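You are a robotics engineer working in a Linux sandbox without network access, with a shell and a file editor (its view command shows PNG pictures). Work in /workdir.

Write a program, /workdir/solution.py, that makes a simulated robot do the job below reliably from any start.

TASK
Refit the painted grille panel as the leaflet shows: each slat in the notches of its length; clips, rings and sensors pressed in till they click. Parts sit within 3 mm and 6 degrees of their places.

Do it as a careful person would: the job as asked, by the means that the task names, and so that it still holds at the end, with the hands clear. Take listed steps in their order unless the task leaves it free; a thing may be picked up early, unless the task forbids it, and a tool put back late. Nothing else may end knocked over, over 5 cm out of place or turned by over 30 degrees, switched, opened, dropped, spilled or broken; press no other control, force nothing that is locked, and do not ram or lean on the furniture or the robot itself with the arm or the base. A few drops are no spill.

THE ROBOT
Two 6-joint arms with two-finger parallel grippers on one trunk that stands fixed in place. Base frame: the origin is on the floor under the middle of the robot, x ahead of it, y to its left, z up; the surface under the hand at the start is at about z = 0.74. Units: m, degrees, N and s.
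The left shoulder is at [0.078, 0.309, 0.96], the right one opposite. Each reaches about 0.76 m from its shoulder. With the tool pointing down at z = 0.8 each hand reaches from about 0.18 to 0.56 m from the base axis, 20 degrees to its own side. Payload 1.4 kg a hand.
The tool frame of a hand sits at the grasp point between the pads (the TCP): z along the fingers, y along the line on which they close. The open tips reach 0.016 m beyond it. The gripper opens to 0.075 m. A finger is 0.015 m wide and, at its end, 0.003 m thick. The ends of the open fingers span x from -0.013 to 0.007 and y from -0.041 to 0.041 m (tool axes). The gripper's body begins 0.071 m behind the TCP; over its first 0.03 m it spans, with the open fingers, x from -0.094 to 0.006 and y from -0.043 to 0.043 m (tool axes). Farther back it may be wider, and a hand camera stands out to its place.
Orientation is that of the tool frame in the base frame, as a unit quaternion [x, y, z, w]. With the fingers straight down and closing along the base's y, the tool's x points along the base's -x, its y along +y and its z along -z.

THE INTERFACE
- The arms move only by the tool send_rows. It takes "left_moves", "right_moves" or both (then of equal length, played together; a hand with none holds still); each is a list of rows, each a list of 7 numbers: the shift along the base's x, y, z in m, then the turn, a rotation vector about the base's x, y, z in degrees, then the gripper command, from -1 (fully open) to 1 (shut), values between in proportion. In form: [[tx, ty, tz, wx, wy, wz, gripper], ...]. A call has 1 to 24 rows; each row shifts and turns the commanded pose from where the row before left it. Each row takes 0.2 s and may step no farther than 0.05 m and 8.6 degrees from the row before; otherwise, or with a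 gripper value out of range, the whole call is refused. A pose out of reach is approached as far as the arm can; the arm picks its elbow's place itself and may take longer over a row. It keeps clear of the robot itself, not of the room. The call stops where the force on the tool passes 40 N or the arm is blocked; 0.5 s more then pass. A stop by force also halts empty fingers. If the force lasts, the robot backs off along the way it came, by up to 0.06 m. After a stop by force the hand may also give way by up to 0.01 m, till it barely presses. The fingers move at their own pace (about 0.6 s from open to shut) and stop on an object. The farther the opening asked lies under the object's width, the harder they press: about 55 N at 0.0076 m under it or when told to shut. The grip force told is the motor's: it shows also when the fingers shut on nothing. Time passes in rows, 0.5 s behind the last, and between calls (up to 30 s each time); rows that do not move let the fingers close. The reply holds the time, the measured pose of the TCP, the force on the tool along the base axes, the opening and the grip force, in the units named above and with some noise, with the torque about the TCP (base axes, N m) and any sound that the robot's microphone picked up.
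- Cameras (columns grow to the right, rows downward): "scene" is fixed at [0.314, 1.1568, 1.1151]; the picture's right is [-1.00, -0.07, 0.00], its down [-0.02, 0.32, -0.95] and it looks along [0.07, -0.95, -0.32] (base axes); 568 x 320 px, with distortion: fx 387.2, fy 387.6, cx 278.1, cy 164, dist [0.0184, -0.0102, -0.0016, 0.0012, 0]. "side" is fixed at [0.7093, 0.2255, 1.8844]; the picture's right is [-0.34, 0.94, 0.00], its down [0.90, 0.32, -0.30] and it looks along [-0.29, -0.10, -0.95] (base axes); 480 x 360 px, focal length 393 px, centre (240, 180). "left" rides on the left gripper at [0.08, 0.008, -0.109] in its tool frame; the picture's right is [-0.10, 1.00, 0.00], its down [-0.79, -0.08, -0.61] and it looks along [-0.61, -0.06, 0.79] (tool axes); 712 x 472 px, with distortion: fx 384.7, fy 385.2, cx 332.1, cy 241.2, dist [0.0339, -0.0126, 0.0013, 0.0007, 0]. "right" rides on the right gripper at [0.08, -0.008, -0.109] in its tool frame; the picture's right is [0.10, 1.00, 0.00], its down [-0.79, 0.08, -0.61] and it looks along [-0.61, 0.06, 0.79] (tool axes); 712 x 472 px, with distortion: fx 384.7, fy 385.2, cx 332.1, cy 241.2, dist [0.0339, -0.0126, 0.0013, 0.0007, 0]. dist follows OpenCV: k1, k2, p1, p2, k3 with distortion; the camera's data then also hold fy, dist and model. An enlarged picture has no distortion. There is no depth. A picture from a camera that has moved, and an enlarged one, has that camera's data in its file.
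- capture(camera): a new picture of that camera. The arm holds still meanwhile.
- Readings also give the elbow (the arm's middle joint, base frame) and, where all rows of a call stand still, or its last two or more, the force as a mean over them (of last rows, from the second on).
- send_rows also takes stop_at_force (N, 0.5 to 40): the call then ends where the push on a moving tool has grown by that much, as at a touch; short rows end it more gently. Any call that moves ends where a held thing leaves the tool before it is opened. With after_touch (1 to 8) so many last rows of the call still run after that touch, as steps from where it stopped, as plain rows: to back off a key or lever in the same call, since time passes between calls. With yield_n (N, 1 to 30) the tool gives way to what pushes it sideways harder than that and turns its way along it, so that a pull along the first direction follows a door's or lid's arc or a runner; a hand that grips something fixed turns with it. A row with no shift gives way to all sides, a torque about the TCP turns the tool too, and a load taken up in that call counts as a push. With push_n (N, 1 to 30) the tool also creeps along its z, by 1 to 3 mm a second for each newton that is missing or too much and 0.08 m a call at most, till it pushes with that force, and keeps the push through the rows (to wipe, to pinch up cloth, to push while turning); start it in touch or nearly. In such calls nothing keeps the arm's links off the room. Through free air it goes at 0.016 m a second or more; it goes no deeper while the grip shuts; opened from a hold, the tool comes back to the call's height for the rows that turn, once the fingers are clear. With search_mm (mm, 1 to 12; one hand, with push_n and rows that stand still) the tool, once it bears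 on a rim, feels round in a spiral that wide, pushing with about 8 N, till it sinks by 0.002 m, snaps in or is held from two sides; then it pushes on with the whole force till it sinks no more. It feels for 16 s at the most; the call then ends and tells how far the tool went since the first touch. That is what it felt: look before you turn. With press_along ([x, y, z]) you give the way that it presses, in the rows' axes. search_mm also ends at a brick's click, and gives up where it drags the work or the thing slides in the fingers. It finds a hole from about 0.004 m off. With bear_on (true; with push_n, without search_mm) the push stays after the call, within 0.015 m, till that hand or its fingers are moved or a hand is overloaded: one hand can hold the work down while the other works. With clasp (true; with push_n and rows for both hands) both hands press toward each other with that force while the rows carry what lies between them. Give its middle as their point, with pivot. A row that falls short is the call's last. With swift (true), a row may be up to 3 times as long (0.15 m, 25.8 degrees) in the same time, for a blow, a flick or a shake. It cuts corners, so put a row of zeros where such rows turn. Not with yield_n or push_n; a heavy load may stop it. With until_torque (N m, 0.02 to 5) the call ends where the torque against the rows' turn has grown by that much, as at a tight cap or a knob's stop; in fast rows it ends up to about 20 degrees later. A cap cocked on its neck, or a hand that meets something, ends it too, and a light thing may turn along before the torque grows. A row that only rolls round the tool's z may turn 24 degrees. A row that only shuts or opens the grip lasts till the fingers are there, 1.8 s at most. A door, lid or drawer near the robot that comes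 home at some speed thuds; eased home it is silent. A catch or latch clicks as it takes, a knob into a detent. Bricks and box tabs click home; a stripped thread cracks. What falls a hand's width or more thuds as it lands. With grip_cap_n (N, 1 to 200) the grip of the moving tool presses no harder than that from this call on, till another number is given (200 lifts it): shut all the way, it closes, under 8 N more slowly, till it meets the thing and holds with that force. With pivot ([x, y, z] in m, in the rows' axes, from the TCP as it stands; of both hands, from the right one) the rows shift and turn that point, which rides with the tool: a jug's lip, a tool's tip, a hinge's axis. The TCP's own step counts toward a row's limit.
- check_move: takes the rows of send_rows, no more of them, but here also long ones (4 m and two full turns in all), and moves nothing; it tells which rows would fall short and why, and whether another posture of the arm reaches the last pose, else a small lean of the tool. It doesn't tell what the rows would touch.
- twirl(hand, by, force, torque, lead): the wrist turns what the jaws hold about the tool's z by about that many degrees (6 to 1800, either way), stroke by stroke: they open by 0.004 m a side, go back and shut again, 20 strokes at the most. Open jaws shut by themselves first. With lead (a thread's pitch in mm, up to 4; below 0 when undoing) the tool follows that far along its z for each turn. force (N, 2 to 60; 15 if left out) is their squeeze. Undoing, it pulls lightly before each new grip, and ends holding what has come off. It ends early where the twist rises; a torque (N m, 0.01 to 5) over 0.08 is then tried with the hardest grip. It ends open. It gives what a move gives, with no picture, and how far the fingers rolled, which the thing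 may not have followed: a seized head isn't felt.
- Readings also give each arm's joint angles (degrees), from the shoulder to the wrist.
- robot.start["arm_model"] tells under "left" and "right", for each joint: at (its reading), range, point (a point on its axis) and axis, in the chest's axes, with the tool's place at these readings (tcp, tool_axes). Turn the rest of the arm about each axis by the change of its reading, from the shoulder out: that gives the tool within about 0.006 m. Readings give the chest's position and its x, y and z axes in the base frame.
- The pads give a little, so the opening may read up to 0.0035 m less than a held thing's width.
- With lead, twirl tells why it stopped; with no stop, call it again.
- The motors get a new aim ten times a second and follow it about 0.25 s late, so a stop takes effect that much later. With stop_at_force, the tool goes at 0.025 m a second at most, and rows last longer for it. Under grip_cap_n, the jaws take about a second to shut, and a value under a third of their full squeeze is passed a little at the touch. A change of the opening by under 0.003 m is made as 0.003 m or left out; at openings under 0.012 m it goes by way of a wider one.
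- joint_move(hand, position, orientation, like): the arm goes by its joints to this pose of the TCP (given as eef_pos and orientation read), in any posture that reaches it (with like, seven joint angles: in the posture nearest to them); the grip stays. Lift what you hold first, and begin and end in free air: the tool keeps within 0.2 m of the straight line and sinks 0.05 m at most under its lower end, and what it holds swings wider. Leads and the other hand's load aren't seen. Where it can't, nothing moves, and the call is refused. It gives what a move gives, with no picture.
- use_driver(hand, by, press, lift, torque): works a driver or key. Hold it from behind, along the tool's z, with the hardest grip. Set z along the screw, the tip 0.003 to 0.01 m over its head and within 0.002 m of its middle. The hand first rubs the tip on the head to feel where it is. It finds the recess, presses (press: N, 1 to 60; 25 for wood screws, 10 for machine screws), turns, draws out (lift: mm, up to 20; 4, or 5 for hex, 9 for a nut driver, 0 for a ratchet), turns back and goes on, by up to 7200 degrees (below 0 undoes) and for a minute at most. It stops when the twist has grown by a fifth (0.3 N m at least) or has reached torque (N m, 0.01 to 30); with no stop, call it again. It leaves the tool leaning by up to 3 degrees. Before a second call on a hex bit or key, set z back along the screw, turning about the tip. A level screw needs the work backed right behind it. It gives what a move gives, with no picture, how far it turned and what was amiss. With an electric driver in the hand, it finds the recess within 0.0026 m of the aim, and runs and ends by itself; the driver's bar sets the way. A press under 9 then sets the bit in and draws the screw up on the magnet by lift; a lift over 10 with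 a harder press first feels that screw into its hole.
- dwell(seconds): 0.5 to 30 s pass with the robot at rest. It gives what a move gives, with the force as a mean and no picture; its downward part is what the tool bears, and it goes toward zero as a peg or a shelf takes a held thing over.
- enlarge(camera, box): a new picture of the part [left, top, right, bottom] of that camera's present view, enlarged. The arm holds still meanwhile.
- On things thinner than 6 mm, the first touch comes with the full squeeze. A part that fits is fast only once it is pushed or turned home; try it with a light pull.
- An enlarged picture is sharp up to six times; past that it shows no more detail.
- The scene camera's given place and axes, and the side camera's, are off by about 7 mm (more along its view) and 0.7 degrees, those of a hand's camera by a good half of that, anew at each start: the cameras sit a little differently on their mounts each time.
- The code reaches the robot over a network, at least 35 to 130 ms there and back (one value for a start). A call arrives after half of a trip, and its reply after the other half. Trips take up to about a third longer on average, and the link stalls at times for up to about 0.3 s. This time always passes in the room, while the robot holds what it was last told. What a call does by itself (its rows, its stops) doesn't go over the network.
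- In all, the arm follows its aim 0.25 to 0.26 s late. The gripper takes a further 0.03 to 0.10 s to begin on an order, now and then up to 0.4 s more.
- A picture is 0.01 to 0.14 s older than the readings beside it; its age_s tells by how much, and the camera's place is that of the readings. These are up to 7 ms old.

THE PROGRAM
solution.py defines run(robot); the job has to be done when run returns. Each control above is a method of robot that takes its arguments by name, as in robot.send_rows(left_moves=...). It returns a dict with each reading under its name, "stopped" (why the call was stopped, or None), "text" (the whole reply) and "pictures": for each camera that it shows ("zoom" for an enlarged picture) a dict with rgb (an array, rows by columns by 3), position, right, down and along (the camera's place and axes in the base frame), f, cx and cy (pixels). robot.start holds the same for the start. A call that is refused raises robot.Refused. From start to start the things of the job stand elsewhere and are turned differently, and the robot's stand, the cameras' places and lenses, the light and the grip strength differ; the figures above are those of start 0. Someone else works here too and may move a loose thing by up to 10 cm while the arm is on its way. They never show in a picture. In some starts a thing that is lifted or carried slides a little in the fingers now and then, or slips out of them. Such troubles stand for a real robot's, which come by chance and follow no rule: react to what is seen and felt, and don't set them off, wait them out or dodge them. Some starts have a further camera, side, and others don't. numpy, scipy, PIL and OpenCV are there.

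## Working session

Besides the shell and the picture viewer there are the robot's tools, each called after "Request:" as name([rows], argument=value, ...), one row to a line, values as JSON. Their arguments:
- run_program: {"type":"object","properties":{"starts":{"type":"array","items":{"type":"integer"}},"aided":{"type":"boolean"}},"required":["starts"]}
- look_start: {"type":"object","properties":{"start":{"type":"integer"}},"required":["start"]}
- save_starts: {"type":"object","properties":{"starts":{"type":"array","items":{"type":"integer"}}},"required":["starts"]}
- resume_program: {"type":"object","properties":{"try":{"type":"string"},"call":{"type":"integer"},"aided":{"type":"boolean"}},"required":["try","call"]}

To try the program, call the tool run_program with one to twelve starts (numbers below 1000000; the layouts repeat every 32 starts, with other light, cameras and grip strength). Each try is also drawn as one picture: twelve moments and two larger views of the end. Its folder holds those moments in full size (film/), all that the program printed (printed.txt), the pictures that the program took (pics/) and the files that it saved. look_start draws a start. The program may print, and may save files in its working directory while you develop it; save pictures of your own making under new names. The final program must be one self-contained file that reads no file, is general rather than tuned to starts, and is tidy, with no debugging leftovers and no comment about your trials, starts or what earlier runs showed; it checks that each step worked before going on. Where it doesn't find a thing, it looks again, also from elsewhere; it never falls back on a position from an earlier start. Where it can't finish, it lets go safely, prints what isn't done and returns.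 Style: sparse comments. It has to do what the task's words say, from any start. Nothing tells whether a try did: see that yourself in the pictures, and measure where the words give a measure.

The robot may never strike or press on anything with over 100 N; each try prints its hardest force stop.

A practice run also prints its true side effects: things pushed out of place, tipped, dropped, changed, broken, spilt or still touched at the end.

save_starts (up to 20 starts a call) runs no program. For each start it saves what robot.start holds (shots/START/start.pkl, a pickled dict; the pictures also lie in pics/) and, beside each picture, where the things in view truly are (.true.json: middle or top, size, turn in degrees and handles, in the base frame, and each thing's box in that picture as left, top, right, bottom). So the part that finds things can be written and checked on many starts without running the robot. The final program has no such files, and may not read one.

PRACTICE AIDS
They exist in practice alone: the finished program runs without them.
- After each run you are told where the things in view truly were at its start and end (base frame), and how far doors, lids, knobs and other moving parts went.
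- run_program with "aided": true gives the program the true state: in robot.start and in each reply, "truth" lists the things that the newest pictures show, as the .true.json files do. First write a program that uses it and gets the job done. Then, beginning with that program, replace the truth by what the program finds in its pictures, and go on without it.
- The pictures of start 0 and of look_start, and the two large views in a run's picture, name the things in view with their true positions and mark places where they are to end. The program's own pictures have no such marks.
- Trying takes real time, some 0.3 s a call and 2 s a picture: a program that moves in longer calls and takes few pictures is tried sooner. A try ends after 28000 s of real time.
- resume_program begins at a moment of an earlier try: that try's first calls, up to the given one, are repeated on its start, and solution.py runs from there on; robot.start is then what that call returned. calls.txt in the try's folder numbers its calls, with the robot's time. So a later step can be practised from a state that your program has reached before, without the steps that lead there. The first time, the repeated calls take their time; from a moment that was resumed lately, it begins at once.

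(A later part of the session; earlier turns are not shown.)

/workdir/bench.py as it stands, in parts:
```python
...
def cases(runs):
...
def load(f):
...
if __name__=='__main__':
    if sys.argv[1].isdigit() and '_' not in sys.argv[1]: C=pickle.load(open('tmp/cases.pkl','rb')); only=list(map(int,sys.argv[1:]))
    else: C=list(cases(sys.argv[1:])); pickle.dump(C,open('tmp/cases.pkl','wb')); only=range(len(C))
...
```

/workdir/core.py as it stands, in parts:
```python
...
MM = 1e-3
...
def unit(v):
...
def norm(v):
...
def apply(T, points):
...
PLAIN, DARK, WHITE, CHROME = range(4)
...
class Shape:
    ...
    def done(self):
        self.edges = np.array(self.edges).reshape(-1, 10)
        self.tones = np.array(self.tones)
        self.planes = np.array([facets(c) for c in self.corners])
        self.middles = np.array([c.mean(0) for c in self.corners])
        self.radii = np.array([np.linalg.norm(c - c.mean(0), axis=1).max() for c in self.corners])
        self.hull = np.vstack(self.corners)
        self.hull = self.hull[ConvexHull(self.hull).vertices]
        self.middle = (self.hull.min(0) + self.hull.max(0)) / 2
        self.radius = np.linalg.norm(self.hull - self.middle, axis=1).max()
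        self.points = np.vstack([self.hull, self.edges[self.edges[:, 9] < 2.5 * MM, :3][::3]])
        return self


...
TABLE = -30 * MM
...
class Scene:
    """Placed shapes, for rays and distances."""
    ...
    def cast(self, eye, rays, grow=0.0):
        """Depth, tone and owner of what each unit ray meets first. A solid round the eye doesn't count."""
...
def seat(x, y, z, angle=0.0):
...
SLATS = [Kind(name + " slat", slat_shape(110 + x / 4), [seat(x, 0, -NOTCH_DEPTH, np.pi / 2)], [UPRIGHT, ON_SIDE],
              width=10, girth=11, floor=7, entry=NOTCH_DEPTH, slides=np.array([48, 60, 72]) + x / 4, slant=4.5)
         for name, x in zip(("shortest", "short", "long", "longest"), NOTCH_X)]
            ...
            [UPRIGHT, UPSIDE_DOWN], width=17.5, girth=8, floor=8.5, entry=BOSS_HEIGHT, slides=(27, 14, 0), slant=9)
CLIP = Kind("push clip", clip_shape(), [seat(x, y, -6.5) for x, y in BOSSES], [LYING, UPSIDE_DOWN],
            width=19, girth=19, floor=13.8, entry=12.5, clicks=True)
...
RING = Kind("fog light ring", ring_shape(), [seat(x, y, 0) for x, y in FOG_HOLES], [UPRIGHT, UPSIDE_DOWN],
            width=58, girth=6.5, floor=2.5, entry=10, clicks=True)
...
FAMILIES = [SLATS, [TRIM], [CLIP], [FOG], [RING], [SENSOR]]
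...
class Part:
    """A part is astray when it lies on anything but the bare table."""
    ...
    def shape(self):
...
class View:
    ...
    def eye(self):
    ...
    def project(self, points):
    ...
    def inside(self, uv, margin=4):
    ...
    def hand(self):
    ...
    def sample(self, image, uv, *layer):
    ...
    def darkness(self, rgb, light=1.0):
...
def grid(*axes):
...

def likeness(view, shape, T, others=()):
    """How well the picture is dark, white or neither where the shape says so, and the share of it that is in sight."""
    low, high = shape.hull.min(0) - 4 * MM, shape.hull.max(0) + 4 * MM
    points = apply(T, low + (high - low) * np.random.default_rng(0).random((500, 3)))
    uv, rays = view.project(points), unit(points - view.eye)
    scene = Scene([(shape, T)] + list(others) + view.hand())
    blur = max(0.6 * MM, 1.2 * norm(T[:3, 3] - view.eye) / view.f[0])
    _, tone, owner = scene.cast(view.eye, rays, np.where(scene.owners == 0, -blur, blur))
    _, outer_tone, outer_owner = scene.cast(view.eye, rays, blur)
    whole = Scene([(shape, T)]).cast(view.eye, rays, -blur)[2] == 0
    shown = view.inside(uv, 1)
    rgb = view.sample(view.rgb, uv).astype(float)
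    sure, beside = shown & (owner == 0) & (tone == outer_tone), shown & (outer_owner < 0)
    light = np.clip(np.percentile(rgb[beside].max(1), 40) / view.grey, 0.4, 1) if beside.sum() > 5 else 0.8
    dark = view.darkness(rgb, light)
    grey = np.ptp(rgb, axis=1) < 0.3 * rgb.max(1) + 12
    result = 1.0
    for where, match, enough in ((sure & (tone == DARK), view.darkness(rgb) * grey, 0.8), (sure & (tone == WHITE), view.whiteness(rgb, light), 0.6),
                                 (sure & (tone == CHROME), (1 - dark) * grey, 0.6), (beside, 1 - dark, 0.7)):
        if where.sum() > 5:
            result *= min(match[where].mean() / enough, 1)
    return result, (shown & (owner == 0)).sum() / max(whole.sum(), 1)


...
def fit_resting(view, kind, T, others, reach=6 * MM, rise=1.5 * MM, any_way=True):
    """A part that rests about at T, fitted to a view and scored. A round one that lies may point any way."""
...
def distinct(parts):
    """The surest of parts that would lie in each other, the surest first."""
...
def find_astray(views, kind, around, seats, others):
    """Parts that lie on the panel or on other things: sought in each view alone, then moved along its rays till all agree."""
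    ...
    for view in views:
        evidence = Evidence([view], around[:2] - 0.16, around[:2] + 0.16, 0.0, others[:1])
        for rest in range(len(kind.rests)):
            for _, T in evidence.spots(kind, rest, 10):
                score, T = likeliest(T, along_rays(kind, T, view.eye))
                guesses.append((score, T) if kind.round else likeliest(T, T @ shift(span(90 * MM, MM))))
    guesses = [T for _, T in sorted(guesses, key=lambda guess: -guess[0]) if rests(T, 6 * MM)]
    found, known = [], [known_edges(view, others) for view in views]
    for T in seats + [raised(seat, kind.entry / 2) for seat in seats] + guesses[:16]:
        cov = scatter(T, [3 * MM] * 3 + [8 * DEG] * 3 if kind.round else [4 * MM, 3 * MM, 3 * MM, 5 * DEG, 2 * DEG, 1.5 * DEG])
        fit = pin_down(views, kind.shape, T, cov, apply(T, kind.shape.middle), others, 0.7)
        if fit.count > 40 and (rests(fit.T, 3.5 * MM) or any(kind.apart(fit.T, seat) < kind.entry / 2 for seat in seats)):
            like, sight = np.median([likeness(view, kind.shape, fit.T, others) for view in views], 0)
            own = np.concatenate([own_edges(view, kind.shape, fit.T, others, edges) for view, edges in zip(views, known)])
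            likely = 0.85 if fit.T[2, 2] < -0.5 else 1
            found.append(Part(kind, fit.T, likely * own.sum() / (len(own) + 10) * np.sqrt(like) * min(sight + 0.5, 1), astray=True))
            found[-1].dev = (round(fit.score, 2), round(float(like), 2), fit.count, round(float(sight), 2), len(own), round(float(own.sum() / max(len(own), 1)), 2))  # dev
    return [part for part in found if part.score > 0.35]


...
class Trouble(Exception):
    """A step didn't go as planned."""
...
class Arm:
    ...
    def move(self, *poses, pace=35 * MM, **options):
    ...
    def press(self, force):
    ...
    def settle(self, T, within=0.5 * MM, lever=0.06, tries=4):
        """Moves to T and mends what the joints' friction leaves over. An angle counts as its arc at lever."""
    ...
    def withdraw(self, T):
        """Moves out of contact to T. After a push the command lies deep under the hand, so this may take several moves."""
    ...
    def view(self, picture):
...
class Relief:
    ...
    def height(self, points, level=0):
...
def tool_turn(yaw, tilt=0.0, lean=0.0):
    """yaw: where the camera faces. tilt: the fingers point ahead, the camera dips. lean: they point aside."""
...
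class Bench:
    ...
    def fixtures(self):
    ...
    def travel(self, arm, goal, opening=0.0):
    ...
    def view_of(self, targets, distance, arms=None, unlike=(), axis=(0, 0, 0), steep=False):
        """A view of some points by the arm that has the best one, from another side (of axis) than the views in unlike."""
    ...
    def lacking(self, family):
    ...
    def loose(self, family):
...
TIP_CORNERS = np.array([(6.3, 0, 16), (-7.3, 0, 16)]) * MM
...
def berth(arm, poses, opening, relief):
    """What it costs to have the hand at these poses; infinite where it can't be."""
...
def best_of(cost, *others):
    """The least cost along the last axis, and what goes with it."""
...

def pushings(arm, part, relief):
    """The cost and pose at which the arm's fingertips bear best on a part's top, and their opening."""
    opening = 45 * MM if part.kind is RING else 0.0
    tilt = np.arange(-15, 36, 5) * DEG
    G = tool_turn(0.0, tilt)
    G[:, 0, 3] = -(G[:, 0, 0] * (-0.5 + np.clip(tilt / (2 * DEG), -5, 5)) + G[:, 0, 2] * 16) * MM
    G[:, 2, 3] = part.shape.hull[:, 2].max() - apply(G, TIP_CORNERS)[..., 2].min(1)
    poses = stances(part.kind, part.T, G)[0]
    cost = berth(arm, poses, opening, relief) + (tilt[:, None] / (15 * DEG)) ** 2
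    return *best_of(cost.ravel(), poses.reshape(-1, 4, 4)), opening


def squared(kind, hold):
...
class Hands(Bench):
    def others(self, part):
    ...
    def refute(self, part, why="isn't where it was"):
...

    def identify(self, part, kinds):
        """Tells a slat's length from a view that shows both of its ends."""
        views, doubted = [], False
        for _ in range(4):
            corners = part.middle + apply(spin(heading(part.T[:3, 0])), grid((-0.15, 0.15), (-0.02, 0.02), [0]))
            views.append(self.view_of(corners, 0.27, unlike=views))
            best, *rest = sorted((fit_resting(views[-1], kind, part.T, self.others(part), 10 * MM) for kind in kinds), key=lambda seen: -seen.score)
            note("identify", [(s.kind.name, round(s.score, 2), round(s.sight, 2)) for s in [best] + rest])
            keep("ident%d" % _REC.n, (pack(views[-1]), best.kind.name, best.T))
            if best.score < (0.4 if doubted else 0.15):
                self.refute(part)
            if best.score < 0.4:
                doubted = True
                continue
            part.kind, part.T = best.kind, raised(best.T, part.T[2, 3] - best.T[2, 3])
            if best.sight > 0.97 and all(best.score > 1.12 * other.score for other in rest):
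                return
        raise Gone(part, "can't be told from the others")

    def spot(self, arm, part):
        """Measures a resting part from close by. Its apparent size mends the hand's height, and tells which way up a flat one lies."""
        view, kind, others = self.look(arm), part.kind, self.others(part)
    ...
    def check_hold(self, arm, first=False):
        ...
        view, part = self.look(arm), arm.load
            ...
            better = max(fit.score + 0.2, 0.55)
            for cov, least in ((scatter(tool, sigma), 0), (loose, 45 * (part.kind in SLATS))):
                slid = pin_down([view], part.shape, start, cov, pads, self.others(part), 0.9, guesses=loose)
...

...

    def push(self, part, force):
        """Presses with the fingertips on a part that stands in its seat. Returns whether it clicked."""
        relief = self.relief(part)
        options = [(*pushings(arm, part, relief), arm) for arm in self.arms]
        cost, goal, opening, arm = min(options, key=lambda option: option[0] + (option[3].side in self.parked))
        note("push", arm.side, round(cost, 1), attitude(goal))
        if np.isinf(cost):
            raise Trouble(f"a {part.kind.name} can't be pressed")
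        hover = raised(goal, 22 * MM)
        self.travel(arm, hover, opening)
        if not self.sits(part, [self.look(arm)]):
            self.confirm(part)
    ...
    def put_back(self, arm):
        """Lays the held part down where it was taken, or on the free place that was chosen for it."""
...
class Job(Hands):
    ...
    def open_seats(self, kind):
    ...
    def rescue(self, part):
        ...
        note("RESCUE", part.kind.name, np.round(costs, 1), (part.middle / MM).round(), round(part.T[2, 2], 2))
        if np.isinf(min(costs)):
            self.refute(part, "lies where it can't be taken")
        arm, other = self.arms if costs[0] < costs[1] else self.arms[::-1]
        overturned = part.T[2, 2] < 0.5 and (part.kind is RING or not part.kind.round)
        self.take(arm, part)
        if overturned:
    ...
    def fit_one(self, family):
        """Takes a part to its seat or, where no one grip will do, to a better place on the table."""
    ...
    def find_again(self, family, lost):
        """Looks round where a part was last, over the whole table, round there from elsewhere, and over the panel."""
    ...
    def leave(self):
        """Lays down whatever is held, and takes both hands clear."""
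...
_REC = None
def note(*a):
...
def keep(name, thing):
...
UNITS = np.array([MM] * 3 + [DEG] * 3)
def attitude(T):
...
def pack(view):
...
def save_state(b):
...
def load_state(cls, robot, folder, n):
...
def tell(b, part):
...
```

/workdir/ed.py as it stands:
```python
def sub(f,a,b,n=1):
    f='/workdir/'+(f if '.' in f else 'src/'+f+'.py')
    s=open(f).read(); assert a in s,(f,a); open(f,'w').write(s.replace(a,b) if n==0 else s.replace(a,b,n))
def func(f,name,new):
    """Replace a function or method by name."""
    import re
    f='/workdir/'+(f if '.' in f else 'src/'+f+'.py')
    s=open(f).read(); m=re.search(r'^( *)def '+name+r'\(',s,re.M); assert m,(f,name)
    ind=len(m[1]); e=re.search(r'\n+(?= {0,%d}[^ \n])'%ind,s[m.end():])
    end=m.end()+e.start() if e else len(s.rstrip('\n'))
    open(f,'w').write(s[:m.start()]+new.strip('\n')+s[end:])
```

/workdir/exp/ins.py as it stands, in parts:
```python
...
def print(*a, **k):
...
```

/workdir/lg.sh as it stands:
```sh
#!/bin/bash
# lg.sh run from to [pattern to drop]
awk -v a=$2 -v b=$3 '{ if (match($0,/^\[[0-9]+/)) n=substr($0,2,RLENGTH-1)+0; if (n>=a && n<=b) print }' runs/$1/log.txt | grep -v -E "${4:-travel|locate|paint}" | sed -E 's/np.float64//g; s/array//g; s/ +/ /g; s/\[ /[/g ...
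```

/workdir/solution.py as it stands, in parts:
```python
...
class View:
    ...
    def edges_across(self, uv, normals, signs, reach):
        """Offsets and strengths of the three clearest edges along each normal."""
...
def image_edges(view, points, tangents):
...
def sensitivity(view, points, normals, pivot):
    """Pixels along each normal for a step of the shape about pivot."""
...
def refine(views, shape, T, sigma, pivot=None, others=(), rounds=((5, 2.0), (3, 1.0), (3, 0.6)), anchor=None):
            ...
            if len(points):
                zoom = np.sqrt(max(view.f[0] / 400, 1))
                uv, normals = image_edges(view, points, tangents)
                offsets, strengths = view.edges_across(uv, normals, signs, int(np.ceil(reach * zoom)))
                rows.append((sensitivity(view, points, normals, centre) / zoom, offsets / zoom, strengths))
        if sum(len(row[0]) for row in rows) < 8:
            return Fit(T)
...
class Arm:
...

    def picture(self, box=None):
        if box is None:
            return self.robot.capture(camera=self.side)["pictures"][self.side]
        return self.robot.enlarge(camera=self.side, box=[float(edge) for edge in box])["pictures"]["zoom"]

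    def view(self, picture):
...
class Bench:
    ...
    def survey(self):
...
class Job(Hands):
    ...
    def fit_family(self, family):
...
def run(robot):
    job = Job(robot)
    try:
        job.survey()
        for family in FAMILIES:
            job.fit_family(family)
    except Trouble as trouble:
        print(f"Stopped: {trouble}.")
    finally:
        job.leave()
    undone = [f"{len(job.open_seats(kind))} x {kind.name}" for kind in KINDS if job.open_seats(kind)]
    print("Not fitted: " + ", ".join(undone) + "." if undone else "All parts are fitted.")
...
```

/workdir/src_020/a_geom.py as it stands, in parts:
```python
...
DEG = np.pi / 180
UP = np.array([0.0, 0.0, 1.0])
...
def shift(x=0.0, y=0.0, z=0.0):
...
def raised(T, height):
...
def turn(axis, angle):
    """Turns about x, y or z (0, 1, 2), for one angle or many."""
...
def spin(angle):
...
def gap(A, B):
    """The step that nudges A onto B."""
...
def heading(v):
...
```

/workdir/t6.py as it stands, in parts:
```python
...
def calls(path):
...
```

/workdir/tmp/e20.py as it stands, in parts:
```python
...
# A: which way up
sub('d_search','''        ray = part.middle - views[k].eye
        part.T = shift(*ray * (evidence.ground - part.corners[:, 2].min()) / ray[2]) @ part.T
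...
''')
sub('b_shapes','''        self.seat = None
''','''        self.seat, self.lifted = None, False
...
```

```bash
cd /workdir && cat > tmp/e21.py <<'E'
import sys; sys.path.insert(0,'/workdir')
from ed import *
sub('c_vision','''def likeness(view, shape, T, others=()):
    """How well the picture is dark, white or neither where the shape says so, and the share of it that is in sight."""
    low, high = shape.hull.min(0) - 4 * MM, shape.hull.max(0) + 4 * MM
    points = apply(T, low + (high - low) * np.random.default_rng(0).random((500, 3)))
    uv, rays = view.project(points), unit(points - view.eye)
''','''def rays_round(view, shape, T):
    """Pixels all over a shape and close round it, and their rays."""
    low, high = shape.hull.min(0) - 4 * MM, shape.hull.max(0) + 4 * MM
    points = apply(T, low + (high - low) * np.random.default_rng(0).random((500, 3)))
    return view.project(points), unit(points - view.eye)


def contrast(view, shape, T, others):
    """The share of a dark shape that shows against lighter things behind it, less the share that should and doesn't."""
    uv, rays = rays_round(view, shape, T)
    scene, behind = Scene([(shape, T)] + others + view.hand()), Scene(others)
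    front = view.inside(uv, 1) & (scene.cast(view.eye, rays, np.where(scene.owners == 0, -MM, MM))[2] == 0)
    telling = front & (behind.cast(view.eye, rays, np.where(behind.tones == DARK, MM, -MM))[1] != DARK)
    rgb = view.sample(view.rgb, uv[telling]).astype(float)
    return (2 * view.darkness(rgb) * colourless(rgb) - 1).sum() / (front.sum() + 20)


def colourless(rgb):
    return np.ptp(rgb, axis=1) < 0.3 * rgb.max(1) + 12


def likeness(view, shape, T, others=()):
    """How well the picture is dark, white or neither where the shape says so, and the share of it that is in sight."""
    uv, rays = rays_round(view, shape, T)
''')
sub('c_vision','''    dark = view.darkness(rgb, light)
    grey = np.ptp(rgb, axis=1) < 0.3 * rgb.max(1) + 12
''','''    dark, grey = view.darkness(rgb, light), colourless(rgb)
''')
sub('d_search','''            found[-1].dev = (round(fit.score, 2),''','''            found[-1].con = [round(float(contrast(view, kind.shape, fit.T, others)), 2) for view in views]  # dev
            found[-1].dev = (round(fit.score, 2),''')
E
python3 tmp/e21.py; python3 build.py; cat > t55.py <<'E'
from bench import *
C=[c for c in pickle.load(open('tmp/cases.pkl','rb'))]+list(cases(['020_start3201','020_start3202','020_start3204','020_start3210']))
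C=[(f,o) for f,o in C if pickle.load(open(f,'rb'))['lost'][0]=='push clip']
for k,(f,o) in list(enumerate(C))[int(sys.argv[1])::2]:
    b,views,lost=load(f); kind=CLIP
    solid=b.fixtures()+[(p.shape,p.T) for p in b.parts if p.kind is not CLIP or p.seat is not None or not p.astray]
    found=distinct(find_astray(views,kind,lost.middle,[kind.seats[k] for k in b.open_seats(kind)],solid))
    print(k,f[9:-4].replace('start','').replace('search',''),(o[0]/MM).round().astype(int).tolist(),' '.join(('*' if norm(p.middle-o[0])<0.010 else '')+f"{p.score:.2f}{p.con}".replace(' ','') for p in found[:4]),flush=True)
E
(timeout 560 python3 t55.py 0 > tmp/b0.txt 2>&1 & timeout 560 python3 t55.py 1 > tmp/b1.txt 2>&1; wait); sort -n tmp/b0.txt tmp/b1.txt
```

```text
0 3207/652 [-195, -193, -20] 0.39[0.03,0.0,0.53] 0.39[0.02,-0.33,-0.08]
1 3207/670 [-7, -54, -8] 0.40[-0.34,-0.18,-0.12] 0.38[-0.36,-0.09,0.11] 0.35[0.0,-0.06,-0.28]
2 3207/683 [-7, -54, -8] 0.50[0.0,0.0,0.43] 0.35[0.44,0.12,-0.06]
3 3207/720 [-30, -79, -7] 0.39[0.37,0.6,0.01] 0.36[0.0,0.1,0.08]
4 3207/730 [-4, -48, -9] 0.36[-0.05,-0.02,0.13]
5 3207/828 [-29, -79, -7] 0.51[-0.14,-0.11,-0.03]
6 10/877 [119, -93, -21] 0.42[0.0,0.51,0.0] 0.36[0.03,0.0,0.03] 0.35[-0.29,-0.04,-0.23]
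7 10/884 [119, -93, -21] 
8 3201/950 [-90, 151, -12] *0.41[0.82,0.84,0.81]
9 3201/1146 [-89, 152, -12] 0.45[0.0,0.0,0.09] *0.43[0.77,0.87,0.82]
10 3202/433 [215, -358, -22] 0.39[0.39,0.48,0.77] 0.35[0.73,0.29,0.58]
11 3202/596 [-181, -275, -22] 
12 3202/630 [-2, -67, 20] *0.60[0.02,0.09,0.05] 0.58[-0.01,0.17,0.0] 0.54[-0.06,0.18,0.0]
13 3202/646 [-3, -71, 20] *0.60[0.03,0.16,0.09] 0.52[0.06,0.11,0.0] 0.52[0.0,0.0,0.0] 0.45[0.04,0.11,0.0]
14 3202/666 [-126, -185, -18] 
15 3204/363 [28, -187, -12] 0.57[0.0,0.01,0.0] 0.54[-0.01,-0.01,0.0]
16 3204/375 [28, -187, -12] 0.64[0.0,0.0,0.0] 0.51[0.0,0.2,0.0] 0.49[0.0,0.0,-0.0] 0.46[0.01,0.07,0.02]
17 3210/562 [-163, -144, -18] 
18 3210/630 [-141, 273, -21] 0.39[0.32,-0.28,0.29] 0.39[0.0,0.1,0.87] 0.36[0.35,0.0,0.32]
```

```bash
cd /workdir && cat > tmp/e22.py <<'E'
import sys; sys.path.insert(0,'/workdir')
from ed import *
sub('d_search','''            found[-1].con = [round(float(contrast(view, kind.shape, fit.T, others)), 2) for view in views]  # dev
''','')
sub('d_search','''            likely = 0.85 if fit.T[2, 2] < -0.5 else 1
''','''            likely = 0.85 if fit.T[2, 2] < -0.5 else 1
            if kind is CLIP:
                likely *= np.clip(0.6 + 2 * sum(contrast(view, kind.shape, fit.T, others) for view in views), 0.3, 1.25)
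''')
sub('d_search','''    for T in seats + [raised(seat, kind.entry / 2) for seat in seats] + guesses[:16]:
''','''    cocked = [np.eye(4)] + [turn(axis, angle * DEG) for axis in (0, 1) for angle in (15, -15)] * kind.round
    near = [seat for seat in seats if norm(seat[:2, 3] - around[:2]) < 0.2]
    for T in near + [raised(seat, kind.entry / 2) @ tilt for seat in near for tilt in cocked] + guesses[:16]:
''')
sub('i_hands','(loose, 45 * (part.kind in SLATS))','(loose, 45 if part.kind in SLATS else 20)')
func('i_hands','identify','''
    def identify(self, part, kinds):
        """Tells a slat's length from a view that shows both of its ends, or else from three that agree."""
        views, votes, doubted = [], [], False
        for _ in range(4):
            corners = part.middle + apply(spin(heading(part.T[:3, 0])), grid((-0.15, 0.15), (-0.02, 0.02), [0]))
            views.append(self.view_of(corners, 0.27, unlike=views))
            best, *rest = sorted((fit_resting(views[-1], kind, part.T, self.others(part), 10 * MM) for kind in kinds), key=lambda seen: -seen.score)
            note("identify", [(s.kind.name, round(s.score, 2), round(s.sight, 2)) for s in [best] + rest])
            keep("ident%d" % _REC.n, (pack(views[-1]), best.kind.name, best.T))
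            if best.score < (0.4 if doubted else 0.15):
                self.refute(part)
            if best.score < 0.4:
                doubted = True
                continue
            part.kind, part.T = best.kind, raised(best.T, part.T[2, 3] - best.T[2, 3])
            votes.append(best.kind)
            if best.sight > 0.97 and (votes == [best.kind] * max(len(votes), 3) or all(best.score > 1.12 * other.score for other in rest)):
                return
        self.refute(part, "can't be told from the others")
''')
func('h_grasp','pushings','''
def pushings(arm, part, relief):
    """The cost and pose at which the arm's fingertips bear best on a part's top, and their opening."""
    opening = 45 * MM if part.kind is RING else 0.0
    tilt = np.arange(-15, 36, 5) * DEG
    G = tool_turn(0.0, tilt)
    G[:, 0, 3] = -(G[:, 0, 0] * (-0.5 + np.clip(tilt / (2 * DEG), -5, 5)) + G[:, 0, 2] * 16) * MM
    G[:, 2, 3] = part.corners[:, 2].max() - apply(G, TIP_CORNERS)[..., 2].min(1)
    poses = shift(*apply(part.T, part.kind.girth * UP)[:2]) @ spin(np.arange(36) * 10 * DEG) @ G[:, None]
    cost = berth(arm, poses, opening, relief) + (tilt[:, None] / (15 * DEG)) ** 2
    return *best_of(cost.ravel(), poses.reshape(-1, 4, 4)), opening
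''')
sub('i_hands','''    def push(self, part, force):
        """Presses with the fingertips on a part that stands in its seat. Returns whether it clicked."""
        relief = self.relief(part)
        options = [(*pushings(arm, part, relief), arm) for arm in self.arms]
        cost, goal, opening, arm = min(options, key=lambda option: option[0] + (option[3].side in self.parked))
        note("push", arm.side, round(cost, 1), attitude(goal))
        if np.isinf(cost):
            raise Trouble(f"a {part.kind.name} can't be pressed")
        hover = raised(goal, 22 * MM)
        self.travel(arm, hover, opening)
        if not''','''    def reach_over(self, part):
        """Brings the fingertips of the better arm over a part. Returns that arm, its pose for touching the part, and its opening."""
        relief = self.relief(part)
        options = [(*pushings(arm, part, relief), arm) for arm in self.arms]
        cost, goal, opening, arm = min(options, key=lambda option: option[0] + (option[3].side in self.parked))
        note("push", arm.side, round(cost, 1), attitude(goal))
        if np.isinf(cost):
            self.refute(part, "lies where it can't be touched")
        self.travel(arm, raised(goal, 22 * MM), opening)
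        return arm, goal, opening

    def drag(self, part):
        """Slides a part out of a corner, under the fingertips."""
        arm, goal, _ = self.reach_over(part)
        before = part.middle
        self.spot(arm, part)
        relief, points = self.relief(part), apply(part.T, part.shape.points)
        steps = 30 * MM * spin(np.arange(12) * 30 * DEG)[:, :3, 0]
        crowding = sum((relief.height(points + share * steps[:, None], level) > points[:, 2].min() + 3 * MM).mean(1) / (1 + level)
                       for share, level in ((0.3, 0), (0.6, 0), (1, 0), (1, 2), (1, 3)))
        step = steps[(crowding + berth(arm, shift(*steps.T) @ goal, 0.0, relief) / 100).argmin()]
        arm.settle(shift(*part.middle - before) @ raised(goal, 5 * MM), MM, tries=2)
        arm.press(7)
        note("DRAG", (step / MM).round(), (gap(goal, arm.tool) / UNITS).round(1), arm.force)
        arm.move(shift(*step) @ arm.tool, pace=3 * MM, push_n=7, press_along=[0, 0, -1])
        note("dragged", (gap(goal, arm.tool) / UNITS).round(1), arm.force)
        arm.withdraw(raised(arm.tool, 25 * MM))
        self.refute(part, "had to be pulled clear")

    def push(self, part, force):
        """Presses with the fingertips on a part that stands in its seat. Returns whether it clicked."""
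        arm, goal, opening = self.reach_over(part)
        hover = raised(goal, 22 * MM)
        if not''')
sub('j_job','''        if np.isinf(min(costs)):
            self.refute(part, "lies where it can't be taken")
''','''        if np.isinf(min(costs)):
            if part.score > 0.5 and self.relief(part).height(part.middle) < TABLE + 9 * MM:
                self.drag(part)
            self.refute(part, "lies where it can't be taken")
''')
sub('i_hands','''        self.refute(part, "had to be pulled clear")

''','''
''')
sub('j_job','''            self.refute(part, "lies where it can't be taken")
''','''            self.refute(part, "lay where it couldn't be taken")
''')
E
python3 tmp/e22.py; python3 build.py; grep -n "def shift" -A8 src/a_geom.py; cat exp/res1.py; ls runs/020_start3201/state1*.pkl | head -8
```

```text
47:def shift(x=0.0, y=0.0, z=0.0):
48-    offset = np.stack(np.broadcast_arrays(x, y, z), -1)
49-    T = np.zeros(offset.shape[:-1] + (4, 4)) + np.eye(4)
50-    T[..., :3, 3] = offset
51-    return T
52-
53-
54-def raised(T, height):
55-    return shift(0, 0, height) @ T
def run(robot):
    job = load_state(Job, robot, "/workdir/runs/014_start3207", 83)
    for p in job.parts:
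        if p.kind in SLATS:
            p.seat = 0
    try:
        kind = [k for k in SLATS if k.name == "shortest slat"][0]
        job.find_again(SLATS, Part(kind, shift(-0.041, -0.001, 0.037)))
        for k in range(4):
            try:
                for arm in job.arms:
                    if arm.load is not None:
                        job.put_back(arm)
                job.fit_one(SLATS)
            except Trouble as t:
                note("TROUBLE", t)
                if isinstance(t, Gone):
                    tell(job, t.part)
                    job.parts.remove(t.part)
                    job.find_again(SLATS, t.part)
            save_state(job)
            if not job.lacking(SLATS):
                break
    except Exception:
        note(_tb.format_exc())
        print("EXC")
    job.leave()
runs/020_start3201/state1035.pkl
runs/020_start3201/state104.pkl
runs/020_start3201/state1052.pkl
runs/020_start3201/state106.pkl
runs/020_start3201/state1088.pkl
runs/020_start3201/state1105.pkl
runs/020_start3201/state1136.pkl
runs/020_start3201/state1140.pkl
```

```bash
cd /workdir && ls runs/020_start3201/ | grep -E "^state(1[5-7][0-9]|11[0-9][0-9]|144[0-9])\.pkl" | tr '\n' ' '; cat > mkres.py <<'E'
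"""mkres.py run state family tries [lost x y]: builds a resume experiment."""
import sys,os
run,n,fam,tries=sys.argv[1:5]
lost=f"Part(family[0], shift({sys.argv[5]} * MM, {sys.argv[6]} * MM, 0.03))" if len(sys.argv)>5 else "None"
open('/workdir/exp/res.py','w').write(f'''
def run(robot):
    job = load_state(Job, robot, "/workdir/runs/{run}", {n})
    family, lost = FAMILIES[{fam}], None
    lost = {lost}
    job.fallen, missing = True, lost is not None
    try:
        for k in range({tries}):
            try:
                for arm in job.arms:
                    if arm.load is not None:
                        job.put_back(arm)
                if missing or not job.loose(family):
                    job.find_again(family, lost or Part(family[0], np.eye(4)))
                    missing = False
                job.fit_one(family)
            except Trouble as t:
                note("TROUBLE", t)
                print(t)
                if isinstance(t, Gone):
                    tell(job, t.part)
                    job.parts.remove(t.part)
                    lost, missing = t.part, True
            save_state(job)
            if not job.lacking(family):
                break
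    except Exception:
        note(_tb.format_exc())
        print("EXC")
    job.leave()
''')
os.system('python3 /workdir/build.py /workdir/exp/res.py')
E
python3 mkres.py 020_start3201 169 0 4
```

```text
state1105.pkl state1136.pkl state1140.pkl state1196.pkl state1443.pkl state169.pkl state171.pkl state179.pkl 
```

Request:
resume_program(try="020_start3201", call=169, aided=true)

```text
start 3201: the program ran to its end; ended at 584 s after 102 calls; force stops 0; side effects: none; picture: runs/021_start3201/film.png
truly, at the start (base frame, m): shortest slat middle [0.357, -0.069, 0.751], turned -94.0 degrees; short slat middle [0.313, 0.195, 0.751], turned -90.0 degrees; long slat middle [0.314, -0.07, 0.751], turned -86.0 degrees; longest slat middle [0.381, 0.199, 0.751], turned 80.0 degrees; side trim middle [0.454, 0.422, 0.748], turned 161.0 degrees; fog light middle [0.691, 0.403, 0.757], turned 78.0 degrees; side trim middle [0.463, -0.209, 0.748], turned -80.0 degrees; fog light middle [0.646, -0.118, 0.757], turned 179.0 degrees; fog light ring middle [0.533, 0.587, 0.747], turned 144.0 degrees; fog light ring middle [0.443, -0.417, 0.747], turned 172.0 degrees; parking sensor middle [0.621, 0.483, 0.753], turned -68.0 degrees; parking sensor middle [0.389, 0.496, 0.753], turned 68.0 degrees; push clip middle [0.398, -0.12, 0.749], turned -114.0 degrees; push clip middle [0.643, -0.171, 0.749], turned -174.0 degrees; push clip middle [0.557, -0.361, 0.749], turned -149.0 degrees; push clip middle [0.345, -0.258, 0.749], turned -147.0 degrees
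truly, at the end (base frame, m): shortest slat middle [0.491, 0.101, 0.771], turned -89.0 degrees; short slat middle [0.518, 0.101, 0.771], turned -89.0 degrees; long slat middle [0.544, 0.102, 0.771], turned -90.0 degrees; longest slat middle [0.569, 0.102, 0.771], turned 91.0 degrees; side trim middle [0.454, 0.422, 0.748], turned 161.0 degrees; fog light middle [0.691, 0.403, 0.757], turned 78.0 degrees; side trim middle [0.463, -0.209, 0.748], turned -80.0 degrees; fog light middle [0.646, -0.118, 0.757], turned 179.0 degrees; fog light ring middle [0.533, 0.587, 0.747], turned 144.0 degrees; fog light ring middle [0.443, -0.417, 0.747], turned 172.0 degrees; parking sensor middle [0.621, 0.483, 0.753], turned -68.0 degrees; parking sensor middle [0.389, 0.496, 0.753], turned 68.0 degrees; push clip middle [0.398, -0.12, 0.749], turned -114.0 degrees; push clip middle [0.643, -0.171, 0.749], turned -174.0 degrees; push clip middle [0.557, -0.361, 0.749], turned -149.0 degrees; push clip middle [0.345, -0.258, 0.749], turned -147.0 degrees
a short slat lay where it couldn't be taken
a short slat lay where it couldn't be taken
a short slat was put back
```

```bash
cd /workdir && W=200 ./lg.sh 021_start3201 0 240 "travel|locate|paint|wider|stock|present|costs|staging" | head -40
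```

```text
[172 357s] identify [('short slat', 0.78, (1.0))]
[172 357s] RESCUE short slat [inf inf] [-103.0 65.0 -25.] 0.0
[172 357s] push left 0.0 (0, 0, 80)
[174 361s] spot short slat 0.65 (0.65, 1.0, 19) moved [0.3 10.2 0.1] True
[176 363s] DRAG [-15.0 26.0 0.] [-0.1 10.4 -1.0 -0.1 0.1 0.1] [0.1 1.2 10.2]
[177 366s] dragged [-4.0 23.1 -1.2 -3.9 -2.1 0.5] [3.1 -3.5 8.5]
[179 368s] TROUBLE a short slat lay where it couldn't be taken
[179 368s] truth-est [-2.5 -6.5 -0.1] z 0.745 tilt 90 est 90.3 yaw -0.9
[185 378s] found [('short sla', False, 0.8, (0.8, 1.0, 110), [-108.0, 77.0, -25.0], 90), ('longest s', False, 0.41, (0.42, 1.0, 66), [-86.0, 34.0, -19.0], 0), ('short sla', True, 0.38, (0.52, 0.5, 246
[187 394s] identify [('short slat', 0.79, (1.0))]
[187 394s] RESCUE short slat [inf inf] [-108.0 77.0 -25.] -0.0
[187 394s] push left 0.0 (0, 0, 50)
[189 397s] spot short slat 0.74 (0.74, 1.0, 74) moved [-0.3 1.2 -0.1] True
[192 401s] DRAG [-15.0 26.0 0.] [-1.0 2.0 -0.5 -0.0 0.2 -0.] [1.2 0.1 9.3]
[193 403s] dragged [-6.8 14.8 -0.3 -4.1 -1.8 0.4] [1.5 -3.4 8.9]
[195 406s] TROUBLE a short slat lay where it couldn't be taken
[195 406s] truth-est [-4.1 3.4 0.2] z 0.745 tilt 90 est 90.2 yaw -1.0
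[201 414s] found [('short sla', False, 0.79, (0.79, 1.0, 109), [-115.0, 89.0, -25.0], 90), ('short sla', True, 0.36, (0.35, 0.96, 306, 1.0, 309, 0.38), [-93.0, 50.0, -0.0], 7)]
[203 430s] identify [('short slat', 0.81, (1.0))]
[203 430s] RESCUE short slat [1.2 1.7] [-115.0 89.0 -25.] 0.0
[203 430s] take left short slat cost 1.2 tilt (0, 0, -90) miss [-1.3 -44.6 -94.4 -8.1 -8.0 -93.5]
[205 435s] spot short slat 0.66 (0.67, 0.99, 62) moved [-0.4 -1.0 -0.2] True
[205 435s] take left short slat cost 1.2 tilt (0, 0, -90) miss [0.9 -3.2 -1.1 0.2 -0.5 -0.7]
[207 438s] at part [-0.1 0.7 -0.1 -0.2 -0.2 0.2]
[208 439s] gripped 20.9
[210 441s] hold 0.62 46 [-0.9 -0.3 0.1 0.3 -0.1 0.1] width 20.9 True
[210 441s] truth-est [3.0 -6.3 0.8] z 0.769 tilt 90 est 90.8 yaw -0.9
[210 441s] meeting 0.9
[216 461s] offered 0.67 118 [-1.1 -2.8 10.6 0.8 2.9 -3.3]
[218 462s] offered 0.61 76 [1.0 0.7 0.0 0.6 -2.3 2.3]
[222 466s] taken over 9.4
[232 486s] TROUBLE a short slat was put back
[232 486s] truth-est [-5.9 -10.0 -0.3] z 0.751 tilt 0 est 0.7 yaw -1.5
[238 500s] found [('short sla', False, 0.98, (0.98, 1.0, 174), [-85.0, -262.0, -19.0], 0), ('short sla', False, 0.55, (0.56, 1.0, 76), [-89.0, -150.0, -18.0], 0), ('short sla', True, 0.44, (0.39, 1.0,
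[240 517s] identify [('short slat', 0.63, (1.0))]
[240 517s] take left short slat cost 1.2 tilt (36, 0, 0) miss [201.3 -645.8 -185.7 14.5 -29.0 -53.8]
```

```bash
cd /workdir && cat > tmp/e23.py <<'E'
import sys; sys.path.insert(0,'/workdir')
from ed import *
sub('i_hands','steps = 30 * MM * spin(','steps = 40 * MM * spin(')
sub('i_hands','for share, level in ((0.3, 0), (0.6, 0), (1, 0), (1, 2), (1, 3)))','for share in (0.15, 0.3, 0.6, 1) for level in (0, 2, 3))')
sub('e_arm','''    def picture(self, box=None):
        if box is None:
            return self.robot.capture(camera=self.side)["pictures"][self.side]
        return self.robot.enlarge(camera=self.side, box=[float(edge) for edge in box])["pictures"]["zoom"]
''','''    def picture(self):
        return self.robot.capture(camera=self.side)["pictures"][self.side]
''')
sub('c_vision','''                zoom = np.sqrt(max(view.f[0] / 400, 1))
                uv, normals = image_edges(view, points, tangents)
                offsets, strengths = view.edges_across(uv, normals, signs, int(np.ceil(reach * zoom)))
                rows.append((sensitivity(view, points, normals, centre) / zoom, offsets / zoom, strengths))
''','''                uv, normals = image_edges(view, points, tangents)
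                rows.append((sensitivity(view, points, normals, centre), *view.edges_across(uv, normals, signs, reach)))
''')
sub('j_job','''    job = Job(robot)
    try:
        job.survey()
        for family in FAMILIES:
            job.fit_family(family)
    except Trouble as trouble:
        print(f"Stopped: {trouble}.")
    finally:
        job.leave()
''','''    job = Job(robot)
    try:
        job.survey()
        for family in FAMILIES:
            job.fit_family(family)
    except Exception as trouble:
        print(f"Stopped: {trouble}.")
    job.leave()
''')
E
python3 tmp/e23.py; python3 - <<'E'
import pickle,glob
fs=[]
for f in glob.glob('/workdir/runs/0[12]*/calls.pkl'):
    try:
        s=pickle.load(open(f,'rb'))[2]; fs+=[s['pictures'][k]['f'] for k in ('left','right')]
    except Exception as e: pass
print(min(fs),max(fs),len(fs))
E
cp solution.py tmp/sol_keep.py; python3 build.py final; cat src/a_geom.py; cat > unused.py <<'E'
import ast,collections,builtins,re
s=open('/workdir/solution.py').read(); t=ast.parse(s)
defs=[n.name for n in ast.walk(t) if isinstance(n,(ast.FunctionDef,ast.ClassDef))]
defs+=[x.id for n in t.body if isinstance(n,ast.Assign) for tg in n.targets for x in ast.walk(tg) if isinstance(x,ast.Name)]
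defs+=[(a.asname or a.name) for n in t.body if isinstance(n,(ast.Import,ast.ImportFrom)) for a in n.names]
loads=collections.Counter([n.id for n in ast.walk(t) if isinstance(n,ast.Name) and isinstance(n.ctx,ast.Load)]+[n.attr for n in ast.walk(t) if isinstance(n,ast.Attribute) and isinstance(n.ctx,ast.Load)])
print('unused',[d for d in defs if not loads[d] and not d.startswith('__')])
print('attrs',{n.attr for n in ast.walk(t) if isinstance(n,ast.Attribute) and isinstance(n.ctx,ast.Store) and not loads[n.attr]})
stores={n.id for n in ast.walk(t) if isinstance(n,ast.Name) and isinstance(n.ctx,ast.Store)}|set(defs)|{a.arg for n in ast.walk(t) if isinstance(n,ast.arguments) for a in n.args+n.kwonlyargs+[n.vararg,n.kwarg] if a}|{n.name for n in ast.walk(t) if isinstance(n,ast.ExceptHandler)}
print('undefined',{n.id for n in ast.walk(t) if isinstance(n,ast.Name) and n.id not in stores and not hasattr(builtins,n.id)})
for f in ast.walk(t):
    if isinstance(f,ast.FunctionDef):
        l={n.id for n in ast.walk(f) if isinstance(n,ast.Name) and isinstance(n.ctx,ast.Load)}
        u=({n.id for n in ast.walk(f) if isinstance(n,ast.Name) and isinstance(n.ctx,ast.Store)}|{a.arg for a in f.args.args})-l-{'_','self'}
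        if u: print('local',f.name,u)
print(len(s.splitlines()),'lines; longest',max(map(len,s.splitlines())),'over 140:',sum(len(l)>140 for l in s.splitlines()))
E
python3 unused.py
```

```text
384.7 384.7 126
"""Refits the grille panel: slats, side trims, clips, fog lights, rings and sensors, in the leaflet's order."""
import contextlib
import copy
import functools
import itertools

import cv2
import numpy as np
from scipy.optimize import linear_sum_assignment
from scipy.spatial import ConvexHull
from scipy.spatial.distance import cdist
from scipy.spatial.transform import Rotation

cv2.setNumThreads(1)
MM = 1e-3
DEG = np.pi / 180
UP = np.array([0.0, 0.0, 1.0])


# ---------------------------------------------------------------- poses

def unit(v):
    v = np.asarray(v, float)
    return v / np.maximum(np.linalg.norm(v, axis=-1, keepdims=True), 1e-12)


def norm(v):
    return float(np.linalg.norm(v))


def rot(vector):
    return cv2.Rodrigues(np.array(vector, float))[0]


def rotvec(R):
    return Rotation.from_matrix(R).as_rotvec()


def pose(R=None, p=(0, 0, 0)):
    T = np.eye(4)
    if R is not None:
        T[:3, :3] = R
    T[:3, 3] = p
    return T


def shift(x=0.0, y=0.0, z=0.0):
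    offset = np.stack(np.broadcast_arrays(x, y, z), -1)
    T = np.zeros(offset.shape[:-1] + (4, 4)) + np.eye(4)
    T[..., :3, 3] = offset
    return T


def raised(T, height):
    return shift(0, 0, height) @ T


def frame(axes, origin):
    u, _, vt = np.linalg.svd(np.array(axes, float).T)
    return pose(u @ vt, origin)


def turn(axis, angle):
    """Turns about x, y or z (0, 1, 2), for one angle or many."""
    T = np.zeros(np.shape(angle) + (4, 4)) + np.eye(4)
    i, j = (axis + 1) % 3, (axis + 2) % 3
    T[..., i, i] = T[..., j, j] = np.cos(angle)
    T[..., j, i], T[..., i, j] = np.sin(angle), -np.sin(angle)
    return T


def spin(angle):
    return turn(2, angle)


def inv(T):
    return np.linalg.inv(T)


def apply(T, points):
    origin = T[..., None, :3, 3] if np.ndim(points) > 1 else T[..., :3, 3]
    return np.asarray(points, float) @ T[..., :3, :3].swapaxes(-1, -2) + origin


def nudge(T, step):
    """T shifted by step[:3] and turned about its own origin by step[3:], both in the outer axes."""
    return pose(rot(step[3:]) @ T[:3, :3], T[:3, 3] + step[:3])


def gap(A, B):
    """The step that nudges A onto B."""
    return np.concatenate([B[..., :3, 3] - A[..., :3, 3], rotvec(B[..., :3, :3] @ A[..., :3, :3].swapaxes(-1, -2))], -1)


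def heading(v):
    return float(np.arctan2(v[1], v[0]))


def wrap(angle, period=2 * np.pi):
    return (angle + period / 2) % period - period / 2


def angle_between(a, b):
    return float(np.arccos(np.clip(unit(a) @ unit(b), -1, 1)))


def turn_onto(a, b):
    return rot(unit(np.cross(a, b)) * angle_between(a, b))
unused ['run']
attrs {'radius'}
undefined set()
2440 lines; longest 169 over 140: 19
```

```bash
cd /workdir && python3 - <<'E'
from ed import *
sub('b_shapes','''        self.radius = np.linalg.norm(self.hull - self.middle, axis=1).max()
''','')
E
grep -n "\.radius" *.py | head -5; rm -rf src_022; cp -r src src_022; python3 build.py exp/job.py
```

```text
core.py:182:        self.radius = np.linalg.norm(self.hull - self.middle, axis=1).max()
solution.py:182:        self.radius = np.linalg.norm(self.hull - self.middle, axis=1).max()
```

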